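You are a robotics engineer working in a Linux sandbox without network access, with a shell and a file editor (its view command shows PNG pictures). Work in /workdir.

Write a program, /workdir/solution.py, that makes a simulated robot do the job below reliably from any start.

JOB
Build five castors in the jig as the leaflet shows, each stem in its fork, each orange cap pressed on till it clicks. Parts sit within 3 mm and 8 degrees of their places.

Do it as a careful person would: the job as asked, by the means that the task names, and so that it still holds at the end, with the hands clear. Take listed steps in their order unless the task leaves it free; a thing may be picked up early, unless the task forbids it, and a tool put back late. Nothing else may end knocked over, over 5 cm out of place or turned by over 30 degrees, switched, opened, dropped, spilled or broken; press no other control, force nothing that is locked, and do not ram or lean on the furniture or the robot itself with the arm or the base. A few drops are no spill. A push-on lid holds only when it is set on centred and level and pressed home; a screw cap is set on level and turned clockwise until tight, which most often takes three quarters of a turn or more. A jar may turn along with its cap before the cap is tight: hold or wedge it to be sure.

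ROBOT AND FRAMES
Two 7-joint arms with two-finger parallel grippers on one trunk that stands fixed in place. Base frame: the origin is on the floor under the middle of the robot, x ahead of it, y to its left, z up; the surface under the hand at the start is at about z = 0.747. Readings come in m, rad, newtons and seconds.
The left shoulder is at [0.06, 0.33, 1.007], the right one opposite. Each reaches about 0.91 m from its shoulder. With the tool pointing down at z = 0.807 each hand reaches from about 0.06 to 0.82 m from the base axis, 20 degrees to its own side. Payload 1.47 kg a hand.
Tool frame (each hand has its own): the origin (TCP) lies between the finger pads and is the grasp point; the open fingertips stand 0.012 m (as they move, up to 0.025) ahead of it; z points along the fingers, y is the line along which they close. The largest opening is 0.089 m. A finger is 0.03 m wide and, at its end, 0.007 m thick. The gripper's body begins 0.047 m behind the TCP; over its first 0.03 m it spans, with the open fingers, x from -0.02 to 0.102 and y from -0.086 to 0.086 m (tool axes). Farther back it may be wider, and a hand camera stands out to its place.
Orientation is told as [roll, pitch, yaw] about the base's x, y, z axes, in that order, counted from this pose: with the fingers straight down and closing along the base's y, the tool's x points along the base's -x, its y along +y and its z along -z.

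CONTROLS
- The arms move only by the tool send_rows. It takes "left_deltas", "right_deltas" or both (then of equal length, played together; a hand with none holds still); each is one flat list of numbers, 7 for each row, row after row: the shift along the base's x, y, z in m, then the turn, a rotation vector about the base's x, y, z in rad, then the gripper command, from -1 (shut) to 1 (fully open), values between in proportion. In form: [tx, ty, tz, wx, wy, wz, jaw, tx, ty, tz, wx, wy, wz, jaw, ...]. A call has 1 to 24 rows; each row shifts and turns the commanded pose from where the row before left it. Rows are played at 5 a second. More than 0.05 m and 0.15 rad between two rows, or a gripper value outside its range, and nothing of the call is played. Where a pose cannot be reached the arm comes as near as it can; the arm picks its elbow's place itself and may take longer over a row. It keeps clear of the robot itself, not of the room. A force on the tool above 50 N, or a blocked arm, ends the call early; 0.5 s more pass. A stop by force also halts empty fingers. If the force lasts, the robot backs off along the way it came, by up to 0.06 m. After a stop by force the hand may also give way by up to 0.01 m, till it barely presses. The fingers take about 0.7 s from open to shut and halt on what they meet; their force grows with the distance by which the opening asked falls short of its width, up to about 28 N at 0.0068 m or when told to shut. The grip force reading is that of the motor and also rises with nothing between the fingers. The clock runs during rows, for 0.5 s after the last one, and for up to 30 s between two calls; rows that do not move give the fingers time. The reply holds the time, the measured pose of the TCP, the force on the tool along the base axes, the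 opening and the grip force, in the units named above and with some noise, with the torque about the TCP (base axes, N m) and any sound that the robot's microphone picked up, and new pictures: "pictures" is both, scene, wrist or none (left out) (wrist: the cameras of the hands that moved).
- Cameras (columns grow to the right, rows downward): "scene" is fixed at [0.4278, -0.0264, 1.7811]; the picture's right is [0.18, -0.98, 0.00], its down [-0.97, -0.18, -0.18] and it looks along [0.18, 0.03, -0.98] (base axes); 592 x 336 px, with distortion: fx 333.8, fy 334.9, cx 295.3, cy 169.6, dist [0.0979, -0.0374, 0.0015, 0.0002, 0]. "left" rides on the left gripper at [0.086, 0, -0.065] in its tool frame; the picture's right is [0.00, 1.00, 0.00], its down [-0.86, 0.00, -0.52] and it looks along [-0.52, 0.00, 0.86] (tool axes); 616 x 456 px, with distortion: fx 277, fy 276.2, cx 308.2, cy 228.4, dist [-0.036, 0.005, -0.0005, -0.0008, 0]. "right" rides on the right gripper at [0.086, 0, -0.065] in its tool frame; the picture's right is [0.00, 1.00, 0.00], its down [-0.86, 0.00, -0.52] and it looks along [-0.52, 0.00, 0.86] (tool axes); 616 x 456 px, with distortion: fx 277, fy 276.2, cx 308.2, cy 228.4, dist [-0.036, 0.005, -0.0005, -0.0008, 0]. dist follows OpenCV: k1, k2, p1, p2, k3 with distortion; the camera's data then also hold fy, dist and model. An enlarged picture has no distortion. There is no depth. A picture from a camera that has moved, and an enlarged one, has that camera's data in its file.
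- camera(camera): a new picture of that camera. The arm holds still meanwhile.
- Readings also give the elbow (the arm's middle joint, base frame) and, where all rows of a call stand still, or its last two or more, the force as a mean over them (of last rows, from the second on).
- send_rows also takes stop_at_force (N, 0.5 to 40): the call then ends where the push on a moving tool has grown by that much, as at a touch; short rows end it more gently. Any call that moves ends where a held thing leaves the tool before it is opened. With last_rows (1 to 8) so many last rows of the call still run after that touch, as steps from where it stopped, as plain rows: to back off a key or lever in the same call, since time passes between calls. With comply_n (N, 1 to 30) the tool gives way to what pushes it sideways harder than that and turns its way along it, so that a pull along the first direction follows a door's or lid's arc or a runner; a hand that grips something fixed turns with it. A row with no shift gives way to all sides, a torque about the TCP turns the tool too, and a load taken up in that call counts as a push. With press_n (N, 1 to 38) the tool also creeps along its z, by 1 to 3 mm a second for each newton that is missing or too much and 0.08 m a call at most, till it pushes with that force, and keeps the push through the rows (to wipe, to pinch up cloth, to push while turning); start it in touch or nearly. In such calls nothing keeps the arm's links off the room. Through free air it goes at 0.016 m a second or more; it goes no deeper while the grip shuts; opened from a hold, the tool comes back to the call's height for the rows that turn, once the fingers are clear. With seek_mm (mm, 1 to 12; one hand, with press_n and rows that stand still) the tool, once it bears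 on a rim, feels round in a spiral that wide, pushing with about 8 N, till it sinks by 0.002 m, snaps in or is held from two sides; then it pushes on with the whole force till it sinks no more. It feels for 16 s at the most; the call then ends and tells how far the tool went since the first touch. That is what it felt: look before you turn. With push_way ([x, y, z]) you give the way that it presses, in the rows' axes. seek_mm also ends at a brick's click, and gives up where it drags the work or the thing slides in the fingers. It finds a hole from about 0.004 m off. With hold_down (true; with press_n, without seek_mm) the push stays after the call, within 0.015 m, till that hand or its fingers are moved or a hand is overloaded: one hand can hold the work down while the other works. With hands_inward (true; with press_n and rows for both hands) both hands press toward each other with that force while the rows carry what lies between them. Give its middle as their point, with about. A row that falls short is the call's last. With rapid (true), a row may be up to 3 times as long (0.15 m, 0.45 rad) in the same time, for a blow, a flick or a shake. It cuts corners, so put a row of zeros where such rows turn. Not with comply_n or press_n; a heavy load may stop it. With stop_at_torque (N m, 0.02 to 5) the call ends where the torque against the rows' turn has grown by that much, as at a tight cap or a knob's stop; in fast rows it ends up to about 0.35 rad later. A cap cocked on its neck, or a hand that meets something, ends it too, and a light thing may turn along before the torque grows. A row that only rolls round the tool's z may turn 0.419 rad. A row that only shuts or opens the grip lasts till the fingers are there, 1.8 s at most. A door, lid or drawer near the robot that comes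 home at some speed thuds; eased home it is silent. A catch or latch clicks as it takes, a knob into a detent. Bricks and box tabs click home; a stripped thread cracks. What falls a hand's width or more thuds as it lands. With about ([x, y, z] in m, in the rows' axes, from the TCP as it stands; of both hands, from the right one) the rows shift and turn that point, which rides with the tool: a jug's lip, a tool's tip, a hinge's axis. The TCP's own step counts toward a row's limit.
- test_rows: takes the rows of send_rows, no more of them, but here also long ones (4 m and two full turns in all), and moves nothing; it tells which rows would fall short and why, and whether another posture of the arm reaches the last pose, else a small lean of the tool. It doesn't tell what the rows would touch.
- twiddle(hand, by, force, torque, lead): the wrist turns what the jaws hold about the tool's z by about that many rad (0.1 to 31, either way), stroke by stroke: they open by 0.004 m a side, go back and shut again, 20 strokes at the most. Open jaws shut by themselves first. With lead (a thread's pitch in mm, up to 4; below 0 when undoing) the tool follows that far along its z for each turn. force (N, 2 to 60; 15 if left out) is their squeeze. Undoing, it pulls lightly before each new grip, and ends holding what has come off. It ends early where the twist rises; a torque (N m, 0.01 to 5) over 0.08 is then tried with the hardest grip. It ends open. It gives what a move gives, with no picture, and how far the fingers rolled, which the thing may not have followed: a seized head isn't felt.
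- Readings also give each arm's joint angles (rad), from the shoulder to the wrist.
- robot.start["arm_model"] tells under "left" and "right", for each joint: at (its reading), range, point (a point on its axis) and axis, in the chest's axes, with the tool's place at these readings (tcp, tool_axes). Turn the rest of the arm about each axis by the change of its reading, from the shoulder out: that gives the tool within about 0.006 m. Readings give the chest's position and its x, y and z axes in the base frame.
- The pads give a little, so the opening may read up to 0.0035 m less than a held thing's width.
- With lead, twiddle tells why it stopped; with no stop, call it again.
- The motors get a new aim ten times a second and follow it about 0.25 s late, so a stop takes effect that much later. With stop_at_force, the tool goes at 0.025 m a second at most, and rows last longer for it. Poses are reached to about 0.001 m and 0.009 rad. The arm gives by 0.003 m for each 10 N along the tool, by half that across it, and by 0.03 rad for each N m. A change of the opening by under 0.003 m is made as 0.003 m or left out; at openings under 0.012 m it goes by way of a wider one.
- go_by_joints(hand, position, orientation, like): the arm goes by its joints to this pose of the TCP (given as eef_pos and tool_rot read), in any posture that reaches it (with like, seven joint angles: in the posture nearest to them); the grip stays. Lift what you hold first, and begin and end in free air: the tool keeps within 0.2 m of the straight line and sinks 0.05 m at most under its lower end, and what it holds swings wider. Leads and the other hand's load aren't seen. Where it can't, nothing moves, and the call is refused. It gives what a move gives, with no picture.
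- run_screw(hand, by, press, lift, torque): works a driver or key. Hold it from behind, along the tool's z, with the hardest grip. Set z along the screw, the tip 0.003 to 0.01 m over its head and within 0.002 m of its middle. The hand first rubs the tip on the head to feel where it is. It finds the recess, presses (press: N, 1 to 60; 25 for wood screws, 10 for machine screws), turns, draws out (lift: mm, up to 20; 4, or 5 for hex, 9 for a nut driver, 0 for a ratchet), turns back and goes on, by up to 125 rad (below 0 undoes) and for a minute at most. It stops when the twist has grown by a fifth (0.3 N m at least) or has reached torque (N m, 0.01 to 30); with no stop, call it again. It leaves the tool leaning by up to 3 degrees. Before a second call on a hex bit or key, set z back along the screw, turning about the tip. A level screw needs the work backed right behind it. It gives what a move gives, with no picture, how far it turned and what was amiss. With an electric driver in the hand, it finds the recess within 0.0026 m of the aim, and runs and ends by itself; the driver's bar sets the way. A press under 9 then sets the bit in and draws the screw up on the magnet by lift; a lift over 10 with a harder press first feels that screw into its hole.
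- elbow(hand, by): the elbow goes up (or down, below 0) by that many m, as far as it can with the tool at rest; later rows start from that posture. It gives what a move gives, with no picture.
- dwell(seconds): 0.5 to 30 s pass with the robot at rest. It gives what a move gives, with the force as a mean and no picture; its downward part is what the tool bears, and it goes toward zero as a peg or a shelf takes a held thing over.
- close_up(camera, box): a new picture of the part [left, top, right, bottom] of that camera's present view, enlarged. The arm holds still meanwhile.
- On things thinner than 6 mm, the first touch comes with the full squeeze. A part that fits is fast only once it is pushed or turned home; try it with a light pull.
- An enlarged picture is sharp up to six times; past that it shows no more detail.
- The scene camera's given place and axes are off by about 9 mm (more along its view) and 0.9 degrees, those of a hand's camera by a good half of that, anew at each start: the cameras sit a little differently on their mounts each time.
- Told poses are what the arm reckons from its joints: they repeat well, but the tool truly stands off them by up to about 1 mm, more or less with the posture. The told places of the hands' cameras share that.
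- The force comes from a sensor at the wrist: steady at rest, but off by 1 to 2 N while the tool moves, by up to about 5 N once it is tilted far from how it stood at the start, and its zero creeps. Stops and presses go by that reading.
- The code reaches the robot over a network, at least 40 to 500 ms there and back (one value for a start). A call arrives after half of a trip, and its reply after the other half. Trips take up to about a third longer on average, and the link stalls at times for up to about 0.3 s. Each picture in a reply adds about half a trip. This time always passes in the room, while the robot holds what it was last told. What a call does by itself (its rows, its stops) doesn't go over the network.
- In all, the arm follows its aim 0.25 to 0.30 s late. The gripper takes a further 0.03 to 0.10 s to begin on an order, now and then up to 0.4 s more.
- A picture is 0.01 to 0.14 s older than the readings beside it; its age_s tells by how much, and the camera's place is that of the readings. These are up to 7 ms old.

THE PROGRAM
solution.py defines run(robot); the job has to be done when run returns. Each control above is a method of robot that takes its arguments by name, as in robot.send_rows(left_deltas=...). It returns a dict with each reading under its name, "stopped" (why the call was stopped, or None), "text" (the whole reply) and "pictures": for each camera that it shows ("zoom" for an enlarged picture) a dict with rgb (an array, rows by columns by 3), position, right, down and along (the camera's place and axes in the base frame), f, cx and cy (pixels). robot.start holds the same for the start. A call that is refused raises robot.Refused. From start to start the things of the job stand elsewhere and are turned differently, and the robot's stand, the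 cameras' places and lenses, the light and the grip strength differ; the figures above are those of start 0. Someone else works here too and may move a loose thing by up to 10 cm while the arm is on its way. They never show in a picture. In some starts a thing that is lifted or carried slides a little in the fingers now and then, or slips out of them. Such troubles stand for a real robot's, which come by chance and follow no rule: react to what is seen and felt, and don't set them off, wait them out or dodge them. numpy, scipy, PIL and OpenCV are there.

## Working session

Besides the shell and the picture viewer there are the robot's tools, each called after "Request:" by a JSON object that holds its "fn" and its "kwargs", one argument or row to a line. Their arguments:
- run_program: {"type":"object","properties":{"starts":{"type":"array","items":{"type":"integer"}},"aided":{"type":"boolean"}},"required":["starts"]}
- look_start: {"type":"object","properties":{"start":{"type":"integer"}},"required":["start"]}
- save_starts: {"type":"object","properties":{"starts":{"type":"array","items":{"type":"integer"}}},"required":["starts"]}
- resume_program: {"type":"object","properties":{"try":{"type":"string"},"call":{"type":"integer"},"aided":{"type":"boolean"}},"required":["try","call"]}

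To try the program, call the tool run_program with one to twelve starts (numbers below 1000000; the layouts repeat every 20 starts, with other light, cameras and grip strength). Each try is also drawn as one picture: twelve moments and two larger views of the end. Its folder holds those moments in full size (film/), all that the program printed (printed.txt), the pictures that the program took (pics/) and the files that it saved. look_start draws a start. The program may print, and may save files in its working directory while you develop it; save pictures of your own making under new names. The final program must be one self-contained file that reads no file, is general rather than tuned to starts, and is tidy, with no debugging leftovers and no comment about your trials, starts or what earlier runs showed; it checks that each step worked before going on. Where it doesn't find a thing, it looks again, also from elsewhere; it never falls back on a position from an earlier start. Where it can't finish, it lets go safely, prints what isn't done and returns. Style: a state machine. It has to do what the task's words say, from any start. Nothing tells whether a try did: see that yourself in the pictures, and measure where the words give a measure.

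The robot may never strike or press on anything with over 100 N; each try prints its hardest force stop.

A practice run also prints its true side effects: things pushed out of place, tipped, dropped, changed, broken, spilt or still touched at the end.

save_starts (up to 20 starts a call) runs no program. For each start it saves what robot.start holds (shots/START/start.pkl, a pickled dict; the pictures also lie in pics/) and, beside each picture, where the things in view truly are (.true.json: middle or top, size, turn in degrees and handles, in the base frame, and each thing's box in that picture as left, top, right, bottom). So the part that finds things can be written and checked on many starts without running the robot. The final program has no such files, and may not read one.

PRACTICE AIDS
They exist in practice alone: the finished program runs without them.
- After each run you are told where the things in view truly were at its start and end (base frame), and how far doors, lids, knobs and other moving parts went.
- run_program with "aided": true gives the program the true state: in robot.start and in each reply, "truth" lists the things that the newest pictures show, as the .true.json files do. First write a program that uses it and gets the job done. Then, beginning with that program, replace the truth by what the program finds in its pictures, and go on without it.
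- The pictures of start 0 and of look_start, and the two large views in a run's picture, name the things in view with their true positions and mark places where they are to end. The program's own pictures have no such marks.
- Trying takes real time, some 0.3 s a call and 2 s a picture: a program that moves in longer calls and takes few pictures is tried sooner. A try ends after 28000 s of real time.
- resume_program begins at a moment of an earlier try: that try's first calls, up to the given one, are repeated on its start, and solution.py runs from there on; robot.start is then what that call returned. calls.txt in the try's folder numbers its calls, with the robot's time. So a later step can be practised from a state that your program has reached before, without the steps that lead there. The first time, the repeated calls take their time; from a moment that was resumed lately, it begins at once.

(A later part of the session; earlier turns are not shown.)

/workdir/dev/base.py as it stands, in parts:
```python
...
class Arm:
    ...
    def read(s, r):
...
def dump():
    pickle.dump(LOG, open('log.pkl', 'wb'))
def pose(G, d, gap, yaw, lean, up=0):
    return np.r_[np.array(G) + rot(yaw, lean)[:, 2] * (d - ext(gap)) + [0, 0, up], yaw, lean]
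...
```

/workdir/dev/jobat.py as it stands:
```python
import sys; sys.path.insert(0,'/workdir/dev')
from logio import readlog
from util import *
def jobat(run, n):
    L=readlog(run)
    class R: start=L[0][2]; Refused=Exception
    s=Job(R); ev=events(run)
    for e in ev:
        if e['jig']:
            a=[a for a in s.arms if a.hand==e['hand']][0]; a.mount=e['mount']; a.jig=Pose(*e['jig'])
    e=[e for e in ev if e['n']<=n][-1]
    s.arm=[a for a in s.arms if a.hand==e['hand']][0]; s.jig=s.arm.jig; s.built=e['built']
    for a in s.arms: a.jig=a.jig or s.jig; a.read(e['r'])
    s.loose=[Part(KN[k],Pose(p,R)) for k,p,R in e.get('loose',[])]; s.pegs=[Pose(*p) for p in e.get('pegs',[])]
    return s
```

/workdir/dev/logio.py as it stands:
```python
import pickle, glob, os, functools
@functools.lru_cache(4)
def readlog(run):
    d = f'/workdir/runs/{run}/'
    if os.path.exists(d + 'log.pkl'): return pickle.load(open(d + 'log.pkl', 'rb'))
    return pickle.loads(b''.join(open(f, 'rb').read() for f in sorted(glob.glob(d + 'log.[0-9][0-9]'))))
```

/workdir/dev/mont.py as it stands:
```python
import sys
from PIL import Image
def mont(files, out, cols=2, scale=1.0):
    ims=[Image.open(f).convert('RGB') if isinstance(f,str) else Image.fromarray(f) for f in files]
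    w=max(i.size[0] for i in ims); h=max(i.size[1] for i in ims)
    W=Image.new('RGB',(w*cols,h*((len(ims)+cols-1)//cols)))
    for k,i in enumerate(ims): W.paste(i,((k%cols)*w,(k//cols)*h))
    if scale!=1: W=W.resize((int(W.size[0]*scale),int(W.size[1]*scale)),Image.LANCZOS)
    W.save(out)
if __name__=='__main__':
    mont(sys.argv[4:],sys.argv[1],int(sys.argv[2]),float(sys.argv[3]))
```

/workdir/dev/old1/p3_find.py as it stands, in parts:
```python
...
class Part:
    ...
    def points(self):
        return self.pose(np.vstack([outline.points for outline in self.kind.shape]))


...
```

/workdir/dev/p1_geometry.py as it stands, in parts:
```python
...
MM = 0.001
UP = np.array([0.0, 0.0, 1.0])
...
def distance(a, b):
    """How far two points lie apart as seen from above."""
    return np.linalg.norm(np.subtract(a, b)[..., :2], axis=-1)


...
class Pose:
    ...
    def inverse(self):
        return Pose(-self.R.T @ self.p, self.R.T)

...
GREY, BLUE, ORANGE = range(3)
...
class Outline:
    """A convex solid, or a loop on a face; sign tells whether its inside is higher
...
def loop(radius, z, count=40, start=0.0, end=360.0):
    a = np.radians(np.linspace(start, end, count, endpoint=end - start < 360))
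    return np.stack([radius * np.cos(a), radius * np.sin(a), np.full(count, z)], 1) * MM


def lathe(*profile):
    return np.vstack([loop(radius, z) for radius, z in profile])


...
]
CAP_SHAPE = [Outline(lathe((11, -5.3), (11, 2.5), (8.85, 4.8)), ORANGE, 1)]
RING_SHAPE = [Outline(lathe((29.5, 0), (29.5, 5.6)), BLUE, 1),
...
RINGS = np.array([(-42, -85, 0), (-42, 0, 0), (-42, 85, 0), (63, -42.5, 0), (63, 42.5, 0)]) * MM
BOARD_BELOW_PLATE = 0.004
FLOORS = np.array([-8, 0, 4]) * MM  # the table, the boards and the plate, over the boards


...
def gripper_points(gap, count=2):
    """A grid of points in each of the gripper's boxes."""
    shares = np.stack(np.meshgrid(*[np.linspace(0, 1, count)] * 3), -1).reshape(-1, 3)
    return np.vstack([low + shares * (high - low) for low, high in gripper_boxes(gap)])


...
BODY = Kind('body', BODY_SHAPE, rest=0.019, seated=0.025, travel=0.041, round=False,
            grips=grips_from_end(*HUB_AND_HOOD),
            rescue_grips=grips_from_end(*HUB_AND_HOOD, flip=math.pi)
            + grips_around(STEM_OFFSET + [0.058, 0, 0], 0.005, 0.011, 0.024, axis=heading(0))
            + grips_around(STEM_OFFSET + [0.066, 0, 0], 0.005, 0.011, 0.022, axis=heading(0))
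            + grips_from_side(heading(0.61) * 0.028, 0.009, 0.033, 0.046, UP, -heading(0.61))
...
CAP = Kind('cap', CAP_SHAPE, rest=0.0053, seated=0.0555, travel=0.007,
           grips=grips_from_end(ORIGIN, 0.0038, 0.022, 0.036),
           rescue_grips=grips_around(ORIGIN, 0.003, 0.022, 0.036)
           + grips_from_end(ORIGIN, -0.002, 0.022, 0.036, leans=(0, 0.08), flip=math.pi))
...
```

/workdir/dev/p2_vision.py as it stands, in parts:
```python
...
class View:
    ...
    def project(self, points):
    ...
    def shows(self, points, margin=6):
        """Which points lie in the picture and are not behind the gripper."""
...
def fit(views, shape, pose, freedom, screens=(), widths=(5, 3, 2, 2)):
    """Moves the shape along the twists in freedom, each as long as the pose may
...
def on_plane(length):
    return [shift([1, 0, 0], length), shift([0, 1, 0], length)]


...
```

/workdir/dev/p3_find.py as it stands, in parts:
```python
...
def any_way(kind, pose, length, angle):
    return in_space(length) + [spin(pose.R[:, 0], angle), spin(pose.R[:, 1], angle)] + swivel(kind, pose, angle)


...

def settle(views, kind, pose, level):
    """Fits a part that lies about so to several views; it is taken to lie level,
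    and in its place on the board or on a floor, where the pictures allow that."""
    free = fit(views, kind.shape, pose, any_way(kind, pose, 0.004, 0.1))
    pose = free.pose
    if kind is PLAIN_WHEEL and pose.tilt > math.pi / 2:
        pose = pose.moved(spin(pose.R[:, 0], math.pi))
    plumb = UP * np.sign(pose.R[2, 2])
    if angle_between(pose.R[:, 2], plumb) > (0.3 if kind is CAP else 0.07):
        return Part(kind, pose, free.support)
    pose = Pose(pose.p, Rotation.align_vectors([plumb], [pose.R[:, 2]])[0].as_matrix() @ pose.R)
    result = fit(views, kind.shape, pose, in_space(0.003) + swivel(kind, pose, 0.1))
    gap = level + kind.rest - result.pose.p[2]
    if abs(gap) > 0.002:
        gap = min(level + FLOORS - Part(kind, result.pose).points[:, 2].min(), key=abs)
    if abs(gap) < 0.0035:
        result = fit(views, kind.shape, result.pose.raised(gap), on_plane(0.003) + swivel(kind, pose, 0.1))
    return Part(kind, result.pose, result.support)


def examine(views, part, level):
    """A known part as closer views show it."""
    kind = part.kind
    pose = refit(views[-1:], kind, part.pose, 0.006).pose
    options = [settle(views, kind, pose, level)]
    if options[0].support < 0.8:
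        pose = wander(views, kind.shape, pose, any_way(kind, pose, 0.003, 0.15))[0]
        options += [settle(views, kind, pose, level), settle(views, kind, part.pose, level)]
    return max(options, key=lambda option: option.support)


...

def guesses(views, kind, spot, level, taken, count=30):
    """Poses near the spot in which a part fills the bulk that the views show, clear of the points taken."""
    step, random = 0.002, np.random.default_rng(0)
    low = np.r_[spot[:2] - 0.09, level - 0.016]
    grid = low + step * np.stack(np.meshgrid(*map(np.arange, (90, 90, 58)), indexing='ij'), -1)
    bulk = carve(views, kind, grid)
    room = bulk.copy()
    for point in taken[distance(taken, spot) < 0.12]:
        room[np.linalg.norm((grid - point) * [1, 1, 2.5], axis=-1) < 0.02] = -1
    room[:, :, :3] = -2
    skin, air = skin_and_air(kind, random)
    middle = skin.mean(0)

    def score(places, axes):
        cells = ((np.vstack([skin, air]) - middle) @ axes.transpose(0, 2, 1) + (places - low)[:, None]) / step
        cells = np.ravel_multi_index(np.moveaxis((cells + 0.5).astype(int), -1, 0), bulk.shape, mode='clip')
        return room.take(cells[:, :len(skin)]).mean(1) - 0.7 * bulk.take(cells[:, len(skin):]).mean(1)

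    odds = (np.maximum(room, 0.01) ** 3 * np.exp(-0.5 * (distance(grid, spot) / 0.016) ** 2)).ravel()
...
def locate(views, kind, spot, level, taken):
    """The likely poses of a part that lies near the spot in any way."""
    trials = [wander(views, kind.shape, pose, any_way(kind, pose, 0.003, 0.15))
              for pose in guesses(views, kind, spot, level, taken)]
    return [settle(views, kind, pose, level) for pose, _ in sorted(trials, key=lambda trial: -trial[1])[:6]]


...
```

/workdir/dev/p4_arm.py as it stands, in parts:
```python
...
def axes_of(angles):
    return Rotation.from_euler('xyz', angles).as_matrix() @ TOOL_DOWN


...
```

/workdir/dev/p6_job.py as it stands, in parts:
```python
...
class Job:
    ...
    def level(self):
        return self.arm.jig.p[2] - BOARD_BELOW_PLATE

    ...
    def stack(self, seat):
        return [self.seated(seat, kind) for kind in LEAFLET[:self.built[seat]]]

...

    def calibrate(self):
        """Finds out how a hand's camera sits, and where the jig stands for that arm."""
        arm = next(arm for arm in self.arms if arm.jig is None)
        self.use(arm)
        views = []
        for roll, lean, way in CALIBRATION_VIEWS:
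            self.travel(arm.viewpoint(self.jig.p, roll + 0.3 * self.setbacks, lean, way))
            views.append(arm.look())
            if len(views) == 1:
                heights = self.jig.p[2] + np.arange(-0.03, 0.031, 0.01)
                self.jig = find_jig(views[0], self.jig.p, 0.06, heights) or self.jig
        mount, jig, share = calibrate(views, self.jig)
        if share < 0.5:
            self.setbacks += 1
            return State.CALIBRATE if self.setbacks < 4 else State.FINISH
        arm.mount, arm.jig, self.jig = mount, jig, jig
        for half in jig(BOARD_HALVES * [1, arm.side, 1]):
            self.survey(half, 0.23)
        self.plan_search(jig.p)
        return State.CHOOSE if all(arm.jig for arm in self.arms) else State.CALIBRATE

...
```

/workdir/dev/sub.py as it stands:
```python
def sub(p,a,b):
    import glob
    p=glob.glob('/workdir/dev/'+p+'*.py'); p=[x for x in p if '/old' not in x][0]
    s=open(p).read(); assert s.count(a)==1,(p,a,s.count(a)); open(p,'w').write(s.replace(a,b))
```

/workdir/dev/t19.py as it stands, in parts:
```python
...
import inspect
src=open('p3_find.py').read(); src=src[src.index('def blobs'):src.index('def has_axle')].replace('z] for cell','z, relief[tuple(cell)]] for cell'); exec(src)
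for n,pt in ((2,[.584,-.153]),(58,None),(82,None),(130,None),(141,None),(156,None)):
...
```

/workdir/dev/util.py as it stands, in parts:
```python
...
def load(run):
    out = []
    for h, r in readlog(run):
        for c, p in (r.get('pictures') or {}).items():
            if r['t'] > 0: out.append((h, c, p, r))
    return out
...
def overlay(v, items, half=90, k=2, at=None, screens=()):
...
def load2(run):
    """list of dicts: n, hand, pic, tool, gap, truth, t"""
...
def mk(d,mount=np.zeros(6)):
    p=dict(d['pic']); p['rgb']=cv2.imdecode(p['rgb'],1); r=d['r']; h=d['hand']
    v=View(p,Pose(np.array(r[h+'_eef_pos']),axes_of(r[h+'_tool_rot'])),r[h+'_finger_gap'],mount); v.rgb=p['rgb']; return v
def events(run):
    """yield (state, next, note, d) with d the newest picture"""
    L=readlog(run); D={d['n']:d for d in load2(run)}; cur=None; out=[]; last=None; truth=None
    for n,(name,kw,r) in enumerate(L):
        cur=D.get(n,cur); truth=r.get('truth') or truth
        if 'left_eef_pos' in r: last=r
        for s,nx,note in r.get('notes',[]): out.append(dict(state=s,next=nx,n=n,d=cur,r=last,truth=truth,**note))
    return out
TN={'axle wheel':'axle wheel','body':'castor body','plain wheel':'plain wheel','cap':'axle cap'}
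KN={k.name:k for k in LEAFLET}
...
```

View /tmp/a.png

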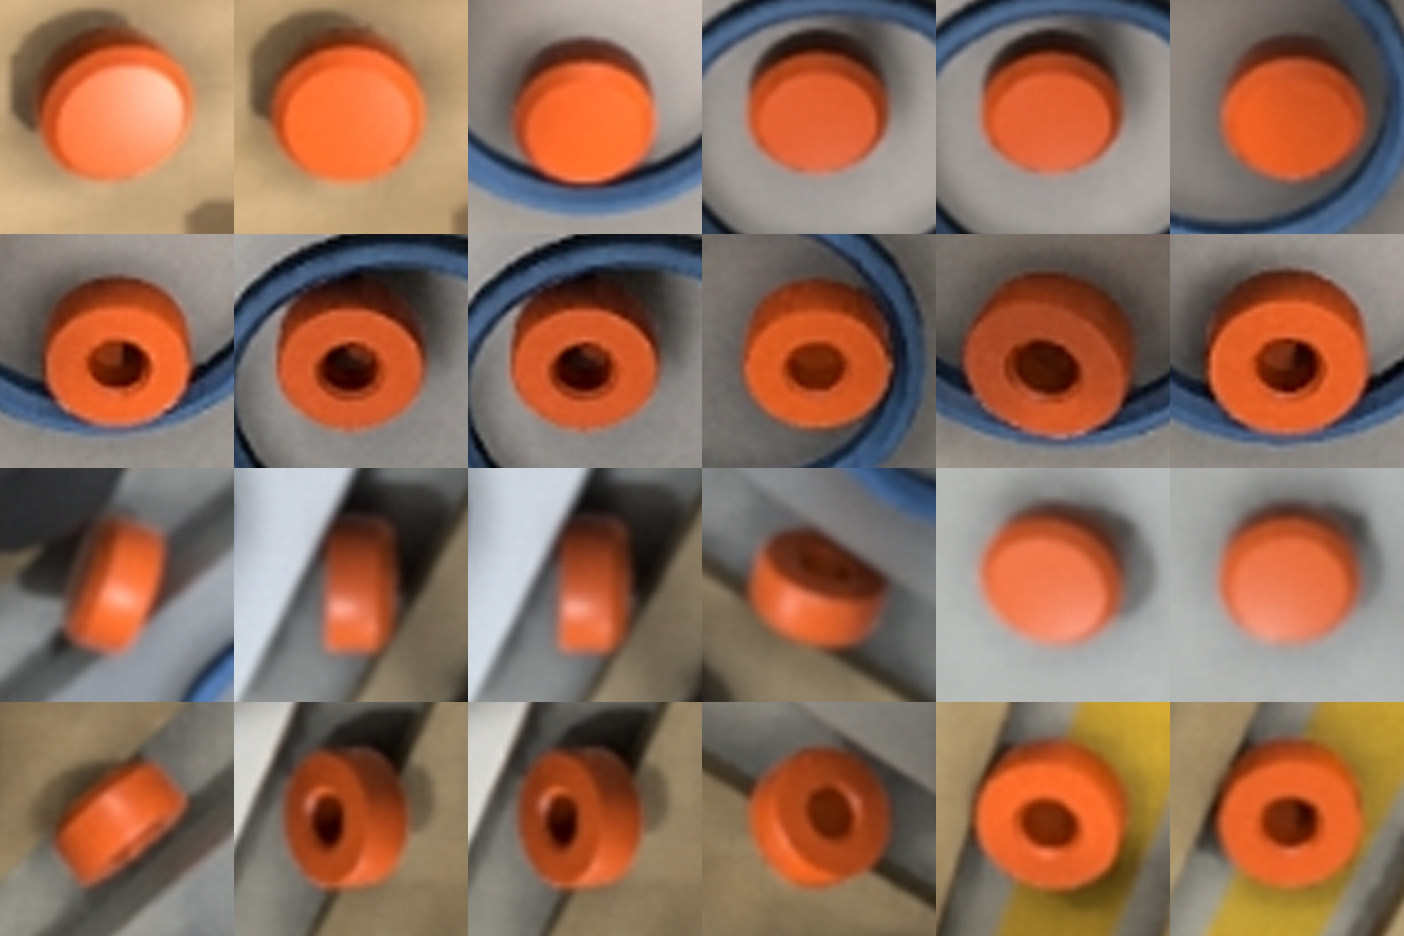

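```bash
cd /workdir/dev; cat > mkset.py <<'EOF'
"""collects the views of all approach / inspect events: python3 mkset.py out run..."""
from jobat import *
out=[]
for run in sys.argv[2:]:
    D=load2(run); ev=events(run)
    for i,e in enumerate(ev):
        if e['state'] in ('approach','inspect','search'):
            ds=[d for d in D if ev[i-1]['n']<d['n']<=e['n'] and not d['zoom']]
            for d in ds: d['r']={k:v for k,v in d['r'].items() if k not in('pictures','notes','truth')}
            out.append(dict(run=run,n=e['n'],state=e['state'],ds=ds,e={k:v for k,v in e.items() if k not in('d','r')},before={k:v for k,v in ev[i-1].items() if k not in('d','r')}))
pickle.dump(out,open(sys.argv[1],'wb')); print(len(out))
EOF
python3 mkset.py /tmp/set18.pkl 018_start{38,39,40,41,42,43}
cat > t26.py <<'EOF'
from jobat import *
from PIL import Image
S=[x for x in pickle.load(open('/tmp/set18.pkl','rb')) if x['e']['wanted']=='cap' and x['state']!='search']
def setch(v,c):
    rgb=cv2.GaussianBlur(v.rgb.astype(np.float32),(0,0),0.6)+6; r,g,b=cv2.split(rgb); v.channels[2]=(r-g)/(r+g+c)*(350+c)/275
SIL=Outline(lathe((11, -5.3), (11, 2.5), (8.85, 4.8)), ORANGE, 1)
TOP=Outline(loop(8.85,4.8),GREY,1,UP); BORE=Outline(loop(4.2,-5.3),GREY,-1,-UP)
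variants={'now':(200,[SIL]),'c20':(20,[SIL]),'c200+':(200,[SIL,TOP,BORE]),'c20+':(20,[SIL,TOP,BORE])}
print(list(variants))
for x in S:
    V=[mk(d,x['e']['mount']) for d in x['ds']]; pose=Pose(*x['e']['pose']); level=x['e']['jig'][0][2]-0.004
    line=''
    for k,(c,shape) in variants.items():
        for v in V: setch(v,c)
        f=fit(V,shape,pose,any_way(CAP,pose,0.004,0.1)); f=fit(V,shape,f.pose,any_way(CAP,f.pose,0.004,0.1))
        line+=' | t%3d z%5.1f s%.2f'%(np.degrees(f.pose.tilt),(f.pose.p[2]-level-0.0053)*1e3,f.support)
    print(x['run'][-2:],'%3d'%x['n'],x['state'][0],line)
EOF
OMP_NUM_THREADS=1 python3 t26.py
```

```text
289
['now', 'c20', 'c200+', 'c20+']
38  41 a  | t 21 z  1.4 s0.97 | t 15 z  1.2 s0.96 | t 20 z  1.3 s0.64 | t  3 z  0.3 s0.77
38  45 a  | t 16 z -0.4 s0.94 | t 12 z -0.4 s0.93 | t 27 z -0.7 s0.83 | t 28 z -0.3 s0.84
38  64 i  | t 26 z  5.2 s0.85 | t 22 z  5.3 s0.92 | t 26 z  5.2 s0.67 | t 23 z  5.2 s0.71
38  69 a  | t 23 z  3.1 s0.85 | t 22 z  3.9 s0.89 | t 24 z  3.5 s0.75 | t 25 z  4.0 s0.81
38  73 a  | t 25 z  4.4 s0.88 | t 21 z  4.4 s0.90 | t 24 z  4.3 s0.54 | t 20 z  4.2 s0.59
38  77 a  | t 25 z  4.4 s0.89 | t 22 z  4.3 s0.92 | t 24 z  4.4 s0.59 | t 21 z  4.1 s0.60
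38  96 i  | t 25 z  5.3 s0.83 | t 23 z  5.3 s0.96 | t 26 z  5.1 s0.66 | t 23 z  5.3 s0.70
38 101 a  | t 40 z  2.5 s0.85 | t 39 z  2.8 s0.90 | t 37 z  4.6 s0.64 | t 26 z  4.9 s0.76
38 106 a  | t 21 z  3.9 s0.88 | t 17 z  4.1 s0.91 | t 22 z  2.8 s0.85 | t 22 z  3.2 s0.88
38 110 a  | t 28 z  3.4 s1.00 | t 30 z  4.0 s0.99 | t 23 z  4.3 s0.76 | t 32 z  4.5 s0.79
38 114 a  | t 42 z  2.9 s0.80 | t 40 z  2.7 s0.92 | t 28 z  3.2 s0.70 | t 28 z  3.9 s0.75
39  41 a  | t 13 z -0.4 s0.97 | t 10 z -0.3 s1.00 | t 28 z -1.6 s0.84 | t 28 z -1.1 s0.83
39  60 i  | t 91 z -2.8 s0.78 | t 92 z -2.4 s0.73 | t 90 z -2.7 s0.59 | t 91 z -2.4 s0.56
39  65 a  | t 12 z  0.2 s0.94 | t 11 z  0.3 s1.00 | t 27 z -0.8 s0.87 | t 27 z -0.3 s0.87
39  83 i  | t 24 z -7.4 s0.91 | t 21 z -7.4 s0.95 | t  2 z -8.9 s0.69 | t  2 z -8.9 s0.70
39  87 a  | t 21 z -8.1 s0.97 | t 17 z -8.1 s0.98 | t 22 z -7.6 s0.66 | t 18 z -8.1 s0.65
39  91 a  | t 20 z -8.9 s0.97 | t 15 z -9.5 s0.95 | t 20 z -8.8 s0.66 | t  2 z-10.0 s0.72
39 109 i  | t 25 z -7.5 s0.88 | t 23 z -7.8 s0.93 | t 25 z -8.1 s0.64 | t 27 z -8.3 s0.67
39 114 a  | t 30 z-11.4 s0.95 | t 36 z-11.7 s1.00 | t 30 z-11.9 s0.79 | t 30 z-11.7 s0.82
39 118 a  | t 32 z-10.9 s0.88 | t 31 z-10.6 s0.97 | t 29 z-10.7 s0.72 | t 31 z-10.4 s0.74
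39 123 a  | t 21 z -8.1 s0.98 | t 19 z -7.6 s1.00 | t 22 z -8.8 s0.68 | t 19 z -8.7 s0.70
39 132 a  | t 17 z-10.1 s0.92 | t 14 z-10.0 s0.97 | t 13 z-10.1 s0.63 | t 10 z-10.0 s0.65
40  41 a  | t 21 z  0.3 s0.86 | t 15 z -0.1 s0.84 | t 21 z  0.3 s0.57 | t 25 z -1.2 s0.81
40  45 a  | t 17 z -0.5 s0.85 | t 11 z -0.5 s0.90 | t 27 z -1.4 s0.76 | t 27 z -0.8 s0.82
40  49 a  | t 19 z  0.2 s0.88 | t 14 z  0.2 s0.89 | t 19 z  0.1 s0.61 | t  1 z  0.2 s0.71
41  41 a  | t 12 z -0.8 s0.88 | t 10 z -0.6 s0.97 | t 26 z -2.0 s0.83 | t 26 z -1.4 s0.83
41  55 a  | t 21 z  0.8 s0.96 | t 10 z  0.4 s0.91 | t 22 z  0.2 s0.68 | t  2 z -0.3 s0.85
42  41 a  | t  6 z -0.3 s0.81 | t  8 z -0.4 s0.91 | t 23 z -1.0 s0.81 | t 22 z -0.8 s0.83
42  60 i  | t178 z  3.2 s0.99 | t176 z  3.3 s0.95 | t177 z  3.0 s0.95 | t176 z  3.1 s0.92
42  65 a  | t176 z  3.4 s1.00 | t176 z  3.8 s0.97 | t174 z  2.7 s1.00 | t172 z  3.2 s0.96
42  79 i  | t177 z  3.2 s0.99 | t176 z  3.2 s0.96 | t178 z  3.1 s0.95 | t176 z  3.2 s0.93
42  84 a  | t173 z  3.5 s1.00 | t176 z  3.8 s0.99 | t172 z  3.0 s0.99 | t172 z  3.4 s0.96
42 116 i  | t178 z -8.9 s1.00 | t179 z -9.0 s1.00 | t178 z -9.2 s1.00 | t177 z -9.2 s0.99
42 122 a  | t175 z -9.3 s0.99 | t176 z -9.5 s0.99 | t174 z -9.6 s1.00 | t174 z -9.5 s1.00
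42 153 i  | t176 z -8.8 s1.00 | t175 z -8.8 s0.99 | t177 z -8.9 s0.99 | t177 z -8.9 s0.98
42 159 a  | t175 z -8.5 s0.97 | t167 z -8.9 s0.97 | t171 z -8.9 s0.98 | t173 z -8.7 s0.96
42 185 a  | t 22 z  0.1 s0.86 | t 14 z  0.5 s0.89 | t 22 z -0.2 s0.57 | t 24 z -0.2 s0.85
42 189 a  | t 21 z  0.4 s0.99 | t 17 z  0.3 s0.99 | t 22 z -0.1 s0.77 | t 19 z -0.0 s0.76
43  41 a  | t  7 z -1.1 s0.91 | t  7 z -0.7 s0.97 | t 24 z -1.3 s0.82 | t 24 z -1.0 s0.85
43  55 a  | t 23 z  0.2 s0.68 | t 22 z  0.3 s0.68 | t 21 z -0.4 s0.54 | t 21 z  0.2 s0.53
43  59 a  | t 54 z -1.9 s0.93 | t 52 z -1.3 s0.97 | t 60 z -1.7 s0.75 | t 54 z -1.1 s0.72
43  63 a  | t 55 z -1.8 s1.00 | t 54 z -1.3 s0.98 | t 56 z -1.9 s0.72 | t 55 z -1.3 s0.70
43  75 i  | t125 z -3.2 s1.00 | t127 z -3.2 s0.98 | t125 z -3.3 s0.95 | t127 z -3.2 s0.92
43  80 a  | t125 z -3.5 s1.00 | t128 z -2.9 s0.98 | t126 z -3.9 s0.92 | t128 z -3.7 s0.92
43  85 a  | t  8 z -0.4 s0.91 | t  7 z -0.5 s0.90 | t 24 z -0.6 s0.82 | t 24 z -0.2 s0.85
43  99 a  | t  4 z -5.0 s1.00 | t  6 z -4.0 s0.93 | t 20 z -4.9 s0.73 | t 19 z -3.8 s0.71
43 106 a  | t  5 z -5.8 s1.00 | t  5 z -4.9 s0.91 | t 19 z -5.8 s0.69 | t 18 z -4.8 s0.68
43 113 a  | t  5 z -5.9 s1.00 | t  4 z -4.9 s0.94 | t 19 z -5.3 s0.73 | t 18 z -4.7 s0.72
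43 120 a  | t  6 z -5.4 s1.00 | t  6 z -4.6 s0.96 | t 19 z -5.1 s0.77 | t 19 z -4.6 s0.76
43 125 a  | t  8 z -1.3 s0.91 | t  7 z -1.3 s0.94 | t 25 z -1.8 s0.82 | t 24 z -1.5 s0.85
```

```bash
cd /workdir/dev; cat > t27.py <<'EOF'
from jobat import *
from PIL import Image
S=[x for x in pickle.load(open('/tmp/set18.pkl','rb')) if x['e']['wanted']=='cap' and x['state']!='search']
a=[];b=[];c_=[]
for r,n,i,fl in ((38,41,0,0),(38,64,1,4),(39,83,1,-8),(39,114,1,-8),(40,45,1,0)):
    x=[x for x in S if x['run'].endswith(str(r)) and x['n']==n][0]
    V=[mk(d,x['e']['mount']) for d in x['ds']]; v=V[i]; level=x['e']['jig'][0][2]-0.004
    pose=Pose.level([*x['e']['pose'][0][:2],level+0.0053+fl*MM]); pose=fit(V,CAP_SHAPE,pose,on_plane(0.003)).pose
    c=v.project(pose.p); k=6; half=23
    M=np.array([[k,0,k*(half-c[0])],[0,k,k*(half-c[1])]],float); W=lambda im:cv2.warpAffine(im,M,(int(2*half*k),)*2,flags=cv2.INTER_CUBIC)
    im=W(v.rgb); a.append(im.copy()); ch=np.repeat(np.clip(W(v.channels[2])*450,0,255).astype(np.uint8)[...,None],3,2)
    for L in (loop(11,-5.3),loop(11,2.5),loop(8.85,4.8)):
        for u in v.project(pose(L)):
            q=M@np.r_[u,1]
            for m in (im,ch): cv2.circle(m,(int(round(q[0])),int(round(q[1]))),1,(0,255,0),-1)
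    b.append(im); c_.append(ch)
Image.fromarray(np.vstack([np.hstack(r) for r in (a,b,c_)])).save('/tmp/a.png')
EOF
OMP_NUM_THREADS=1 python3 t27.py
```

```text
(no output)
```

View /tmp/a.png

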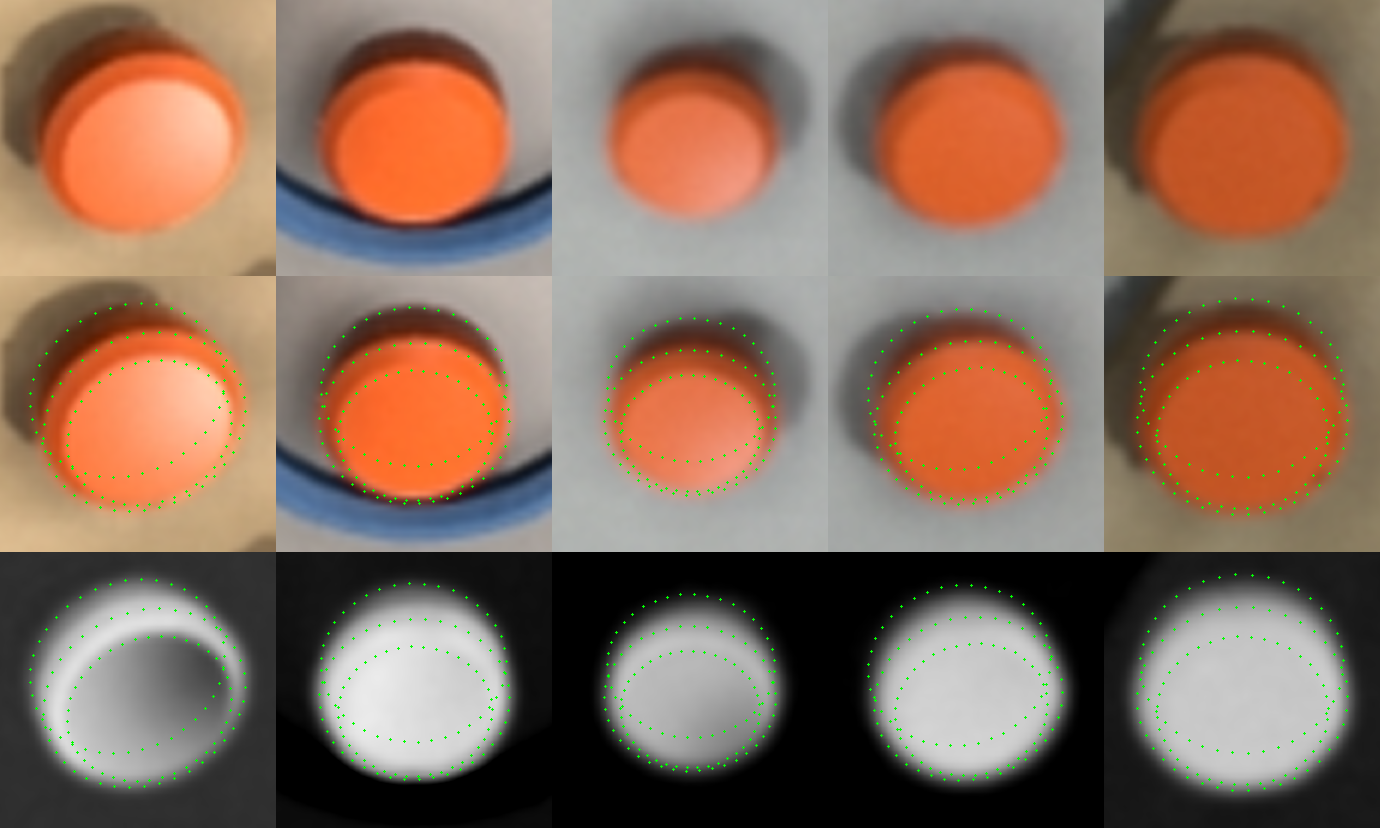

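```bash
cd /workdir/dev; cat > calls.py <<'EOF'
from util import *
run,h,a,b=sys.argv[1],sys.argv[2],int(sys.argv[3]),int(sys.argv[4])
L=readlog(run)
for n in range(a,min(b+1,len(L))):
    name,kw,r=L[n]
    if 'refused' in r: print(n,name,kw.get('hand'),'REFUSED'); continue
    if name in('camera','close_up'): continue
    t=Pose(np.array(r[h+'_eef_pos']),axes_of(r[h+'_tool_rot'])); g=r[h+'_finger_gap']
    who=kw.get('hand') or [k[:-7] for k in kw if 'deltas' in k][0]
    print(n,name[:4],who[0],np.round(t.p*1e3,1),'z',t.R[:,2].round(2),'gap%.1f'%(g*1e3),'low%.1f'%(t(gripper_points(g))[:,2].min()*1e3),'F',r[h+'_force'],np.round(r[h+'_joint angles'],1) if len(sys.argv)>5 else '',(r['stopped'] or '')[14:60],*[s+'>'+x for s,x,_ in r.get('notes',[])])
EOF
python3 calls.py 018_start39 right 88 97; python3 calls.py 018_start38 right 76 81;  python3 calls.py 018_start43 right 98 101; python3 calls.py 018_start42 right 64 68
```

```text
88 send r [ 400.1 -271.   850.6] z [-0.04 -0.02 -1.  ] gap36.0 low825.4 F [-0.1, -0.4, 0.0]  
90 send r [ 365.9 -233.8  850.9] z [-0.04 -0.02 -1.  ] gap36.0 low825.7 F [0.1, -0.4, 0.0]  
92 send r [ 364.1 -232.4  772.3] z [-0.02 -0.09 -1.  ] gap36.0 low745.7 F [0.0, -0.4, 0.1]  
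93 send r [ 366.8 -230.8  775.7] z [-0.01 -0.08 -1.  ] gap20.5 low748.8 F [0.3, -0.4, 6.1]   1 (right hand): the force on the tool passed 
95 send r [ 364.6 -232.6  793.3] z [-0.02 -0.08 -1.  ] gap0.0 low767.6 F [0.1, -0.3, -0.1]   grip>CARRY
96 send r [ 488.8 -118.4  861. ] z [-0.23 -0.18 -0.96] gap0.0 low833.1 F [-0.2, -0.2, 0.0]  
97 send r [511.1 -98.5 860.4] z [-0.23 -0.18 -0.96] gap47.5 low833.4 F [-0.1, -0.6, -0.1]  
76 send r [ 508.  -103.5  854.1] z [ 0.16  0.24 -0.96] gap35.6 low823.4 F [0.1, 0.0, 0.6]  
78 send r [508.5 -96.6 783.8] z [ 0.12  0.   -0.99] gap35.6 low756.4 F [0.3, 0.2, 0.3]  
79 send r [508.9 -95.4 786.1] z [ 0.12  0.   -0.99] gap20.4 low758.4 F [0.5, 0.6, 1.8]   1 (right hand): the force on the tool passed 
81 send r [508.3 -96.5 805.1] z [ 0.11  0.01 -0.99] gap0.0 low779.0 F [0.1, 0.2, 0.3]   grip>CARRY
98 send r [ 581.1 -337.6  850.8] z [-0.  0. -1.] gap36.4 low826.5 F [-0.7, 0.0, 0.3]  
100 send r [ 581.4 -339.9  772.6] z [-0.  0. -1.] gap36.4 low748.2 F [-0.8, 0.0, 0.9]   19 (right hand): the force on the tool change grip>CHOOSE
101 send r [ 580.4 -302.2  907.7] z [ 0.01 -0.25 -0.97] gap88.9 low892.1 F [-0.7, 0.6, 0.1]  
64 send r [616.2 -52.6 851.6] z [ 0.04  0.07 -1.  ] gap35.9 low826.1 F [0.1, 0.5, -0.1]  
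66 send r [615.4 -52.4 785. ] z [ 0.05  0.07 -1.  ] gap35.9 low759.5 F [0.1, 0.4, -0.1]  
67 send r [616.5 -52.8 787.3] z [ 0.05  0.07 -1.  ] gap0.0 low761.8 F [0.3, 0.3, 0.4]   1 (right hand): the held thing left the tool;
68 send r [616.5 -52.8 787.3] z [ 0.05  0.07 -1.  ] gap35.9 low761.7 F [0.0, 0.6, 0.2]   grip>CHOOSE
```

```bash
cd /workdir/dev; cat > t28.py <<'EOF'
from jobat import *
from PIL import Image
run='018_start41'; D=load2(run); ev=[e for e in events(run) if e['state']=='calibrate']
step=0.001; xs=np.arange(0.34,-0.22,-step); ys=np.arange(0.38,-0.38,-step)
X,Y=np.meshgrid(xs,ys,indexing='ij'); best=np.zeros(X.shape+(3,)); sc=np.full(X.shape,-9.)
for d in D:
    if d['n']>ev[-1]['n']: break
    e=[e for e in ev if e['hand']==d['hand']][0]; v=mk(d,e['mount']); jig=Pose(*e['jig'])
    P=jig(np.stack([X,Y,np.where(abs(Y)<0.125,0,-0.004)],-1)); px=v.project(P); ok=v.shows(P)
    s=np.where(ok,-distance(P,v.camera.p)/(v.camera.p[2]-0.75),-9); im=cv2.remap(v.rgb,*[px[...,i].astype(np.float32) for i in(0,1)],cv2.INTER_LINEAR)
    m=s>sc; best[m]=im[m]; sc[m]=s[m]
im=cv2.resize(best.astype(np.uint8),None,fx=1.7,fy=1.7)
for x in np.arange(-0.2,0.33,0.05):
    r=int((0.34-x)/step*1.7); cv2.line(im,(0,r),(1400,r),(0,255,0),1); cv2.putText(im,'%.2f'%x,(2,r-2),0,0.45,(255,255,0),1)
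for y in np.arange(-0.35,0.36,0.05):
    c=int((0.38-y)/step*1.7); cv2.line(im,(c,0),(c,1400),(0,255,0),1); cv2.putText(im,'%.2f'%y,(c+2,12),0,0.45,(255,255,0),1)
Image.fromarray(im).save('/tmp/a.png')
EOF
OMP_NUM_THREADS=1 python3 t28.py
```

```text
(no output)
```

View /tmp/a.png

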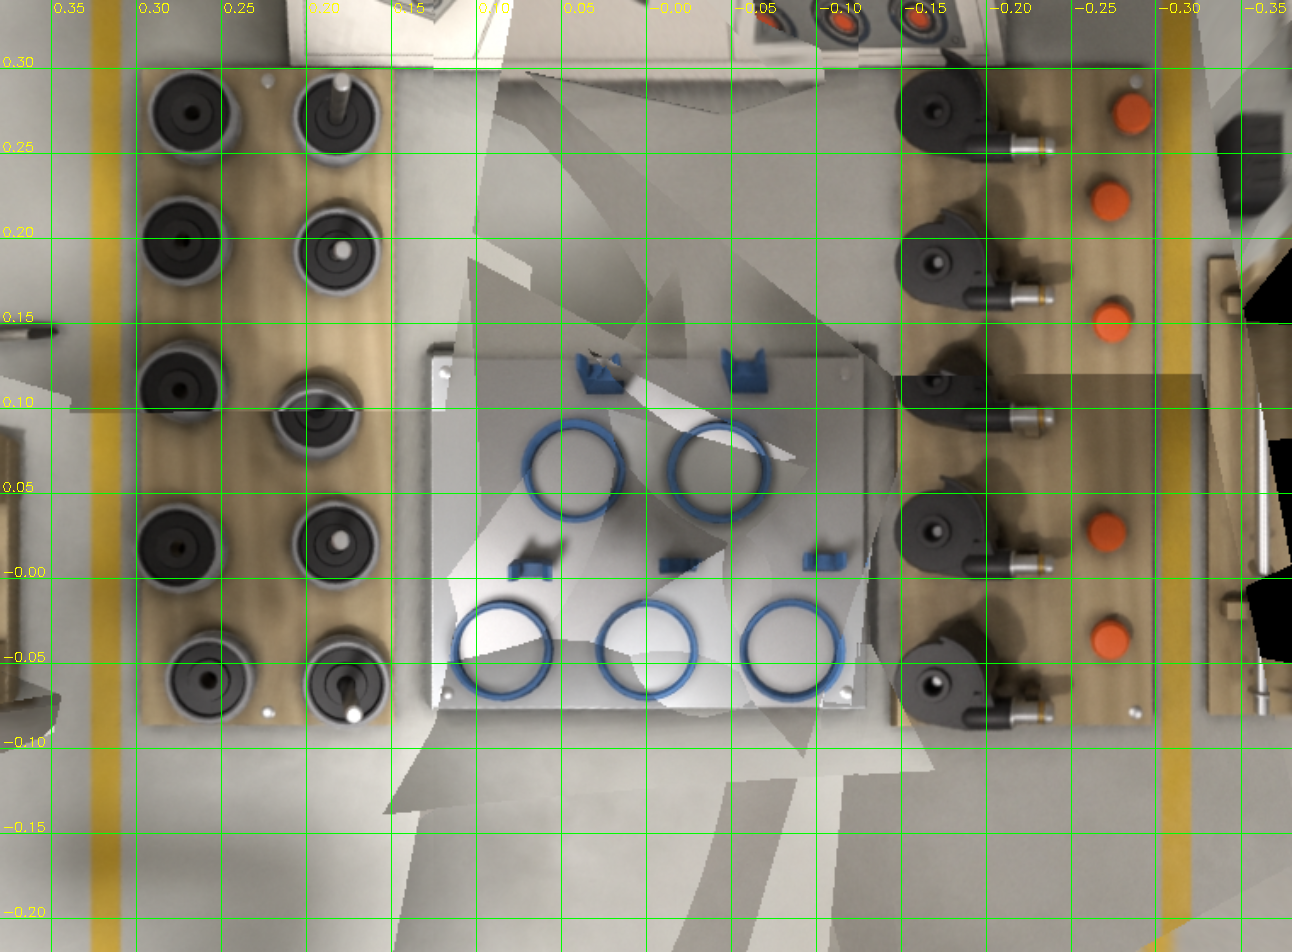

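```bash
cd /workdir/dev; cat > t29.py <<'EOF'
from jobat import *
from PIL import Image
S=pickle.load(open(sys.argv[1],'rb')); ims=[]
for a in sys.argv[2:]:
    r,n,i,*at=a.split(':'); x=[x for x in S if x['run'].endswith(r) and x['n']==int(n)][0]; e=x['e']
    v=mk(x['ds'][int(i)],e['mount'])
    at=np.array([float(t) for t in at[0].split(',')])*MM if at else (e['cleared'][-1] if x['state']=='inspect' else e['pose'][0])
    im=overlay(v,[],half=100,k=1.65,at=at).copy(); cv2.putText(im,a,(3,14),0,0.5,(255,255,0),1); ims.append(im)
while len(ims)%4: ims.append(ims[0]*0)
Image.fromarray(np.vstack([np.hstack(ims[i:i+4]) for i in range(0,len(ims),4)])).save('/tmp/a.png')
EOF
OMP_NUM_THREADS=1 python3 t29.py /tmp/set18.pkl 38:143:0:511,183,764 38:262:0 38:317:1 39:258:0 41:119:0:490,-200,764 41:221:1 42:218:0:560,200,764 43:239:1 39:384:0 42:297:1 40:218:0 42:343:0
```

```text
(no output)
```

View /tmp/a.png

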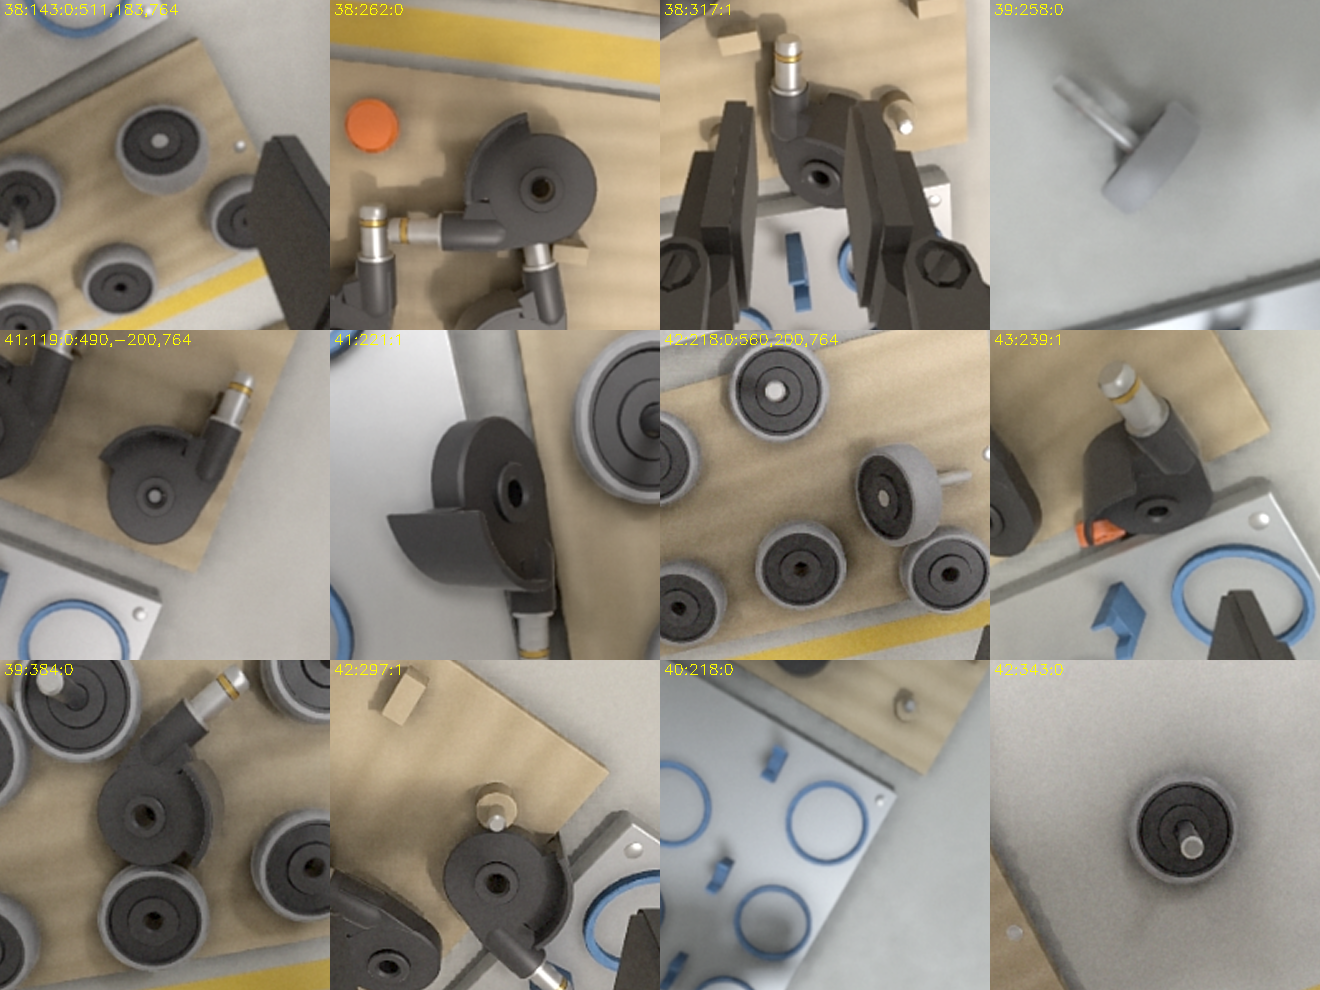

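```bash
cd /workdir/dev; cat > /tmp/ed4.py <<'EOF'
from sub import sub
sub('p1_','''BOARD_BELOW_PLATE = 0.004
FLOORS = np.array([-8, 0, 4]) * MM  # the table, the boards and the plate, over the boards
''','''TABLE, BOARDS = -0.012, -0.004
SLABS = np.array([(-77, -127, 131, 127, 0), (-87, 147, 300, 298, -4), (-87, -298, 300, -143, -4)]) * MM


def headroom(jig, points, margin=0.0):
    """How high points lie over the table, or over the plate or a board if they are within margin of it."""
    local = jig.inverse()(points)
    ground = np.full(local.shape[:-1], TABLE)
    for slab in SLABS:
        over = ((local[..., :2] > slab[:2] - margin) & (local[..., :2] < slab[2:4] + margin)).all(-1)
        ground[over] = slab[4]
    return local[..., 2] - ground
''')
sub('p1_','''CAP_SHAPE = [Outline(lathe((11, -5.3), (11, 2.5), (8.85, 4.8)), ORANGE, 1)]''',
'''CAP_SHAPE = [Outline(lathe((11, -5.3), (11, 2.5), (8.85, 4.8)), ORANGE, 1), Outline(loop(4.2, -5.3), face=-UP)]''')
s=open('p3_find.py').read()
s=s.replace('def settle(views, kind, pose, level)','def settle(views, kind, pose, jig)').replace('def examine(views, part, level)','def examine(views, part, jig)')
s=s.replace('settle(views, kind, pose, level)','settle(views, kind, pose, jig)').replace('settle(views, kind, part.pose, level)','settle(views, kind, part.pose, jig)')
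s=s.replace('spot, level, taken','spot, jig, taken')
open('p3_find.py','w').write(s)
sub('p3_','(0.3 if kind is CAP else 0.07)','(0.75 if kind is CAP else 0.07)')
sub('p3_','''    gap = level + kind.rest - result.pose.p[2]
    if abs(gap) > 0.002:
        gap = min(level + FLOORS - Part(kind, result.pose).points[:, 2].min(), key=abs)
    if abs(gap) < 0.0035:
''','''    gap = jig.p[2] + BOARDS + kind.rest - result.pose.p[2]
    if abs(gap) > 0.002 or kind is not BODY or plumb[2] < 0:
        gap = -headroom(jig, Part(kind, result.pose).points, -0.002).min()
    if abs(gap) < 0.0035:
''')
sub('p3_','low = np.r_[spot[:2] - 0.09, level - 0.016]','low = np.r_[spot[:2] - 0.09, jig.p[2] - 0.02]')
sub('p3_','    room[:, :, :3] = -2\n','    room[headroom(jig, grid) < -0.002] = -2\n')
EOF
PYTHONPATH=. python3 /tmp/ed4.py
cat > t30.py <<'EOF'
from jobat import *
S=[x for x in pickle.load(open(sys.argv[1],'rb')) if x['state']=='inspect']
NK={v:KN[k] for k,v in TN.items()}
def cases():
    seen=set()
    for x in S:
        spot=x['e']['cleared'][-1]; tr=x['ds'][0]['truth']
        t=min(tr,key=lambda t:distance(t['centre'],spot)) if tr else None
        if not t or distance(t['centre'],spot)>0.035 or t['tilt']<4: continue
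        key=(x['run'],tuple(np.round(np.array(t['centre'])*200)))
        if key in seen: continue
        seen.add(key); yield x,t,NK[t['name']],spot
if __name__=='__main__':
  for k,(x,t,kind,spot) in enumerate(cases()):
    if k%2!=int(sys.argv[2]): continue
    if len(sys.argv)>3 and kind.name[0] not in sys.argv[3]: continue
    e=x['e']; V=[mk(d,e['mount']) for d in x['ds']]; jig=Pose(*e['jig'])
    V=[v for i,v in enumerate(V) if all(np.linalg.norm(v.camera.p-o.camera.p)>0.01 for o in V[:i])]
    taken=np.reshape([p for n,p,R in x['before']['loose'] if distance(p,spot)>0.015],(-1,3))
    t0=time.time(); f=locate(V,kind,spot,jig,taken); f.sort(key=lambda p:-p.support)
    b=f[0]; ok=abs(np.degrees(b.pose.tilt)-t['tilt'])<6 and b.support>0.55
    print(x['run'][-2:],x['n'],kind.name[0],len(V),'true t%d'%t['tilt'],'->',' '.join('t%d s%.2f h%.1f'%(np.degrees(p.pose.tilt),p.support,headroom(jig,p.points,-0.002).min()*1e3) for p in f[:1]),'x%d'%sum(p.support>b.support-0.04 for p in f),'' if ok else 'MISS','%.0fs'%(time.time()-t0),flush=True)
EOF
export OMP_NUM_THREADS=1; python3 t30.py /tmp/set18.pkl 0 > /tmp/o0 & python3 t30.py /tmp/set18.pkl 1 > /tmp/o1; wait; sort -k3,3 -k1,2 /tmp/o0 /tmp/o1
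```

```text
39 180 a 4 true t30 -> t30 s0.93 h-0.6 x3  7s
39 258 a 4 true t90 -> t90 s0.74 h-0.4 x1  7s
40 122 a 4 true t118 -> t117 s0.83 h-0.7 x3  7s
40 87 a 4 true t12 -> t12 s0.88 h-0.7 x6  6s
43 166 a 4 true t23 -> t24 s0.90 h-1.1 x5  7s
43 190 a 4 true t29 -> t30 s0.87 h-0.8 x4  3s
38 239 b 4 true t48 -> t47 s0.69 h-0.5 x1  9s
38 262 b 4 true t172 -> t171 s0.82 h-0.3 x3  9s
38 276 b 4 true t11 -> t172 s0.88 h-0.3 x1 MISS 9s
38 312 b 4 true t155 -> t153 s0.78 h-0.3 x6  9s
39 268 b 4 true t76 -> t76 s0.85 h-0.1 x6  9s
39 292 b 4 true t15 -> t13 s0.81 h-2.0 x6  9s
39 344 b 4 true t123 -> t123 s0.77 h-1.1 x6  9s
39 384 b 4 true t165 -> t164 s0.59 h-0.3 x4  10s
40 318 b 4 true t164 -> t159 s0.81 h-0.9 x6  8s
40 360 b 4 true t165 -> t164 s0.88 h-2.1 x4  8s
42 320 b 4 true t14 -> t11 s0.60 h0.5 x6  10s
43 234 b 4 true t31 -> t30 s0.79 h0.9 x6  9s
43 321 b 4 true t165 -> t164 s0.83 h-0.5 x5  9s
39 60 c 4 true t90 -> t90 s0.81 h0.6 x4  2s
42 116 c 4 true t180 -> t180 s1.00 h-0.0 x6  4s
42 153 c 4 true t180 -> t180 s0.99 h-0.0 x6  3s
42 60 c 4 true t180 -> t180 s0.94 h0.0 x6  4s
43 75 c 4 true t124 -> t56 s0.95 h-2.3 x6 MISS 2s
42 412 p 4 true t13 -> t13 s0.92 h-0.9 x6  3s
42 436 p 4 true t177 -> t0 s0.88 h-0.0 x6 MISS 5s
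```

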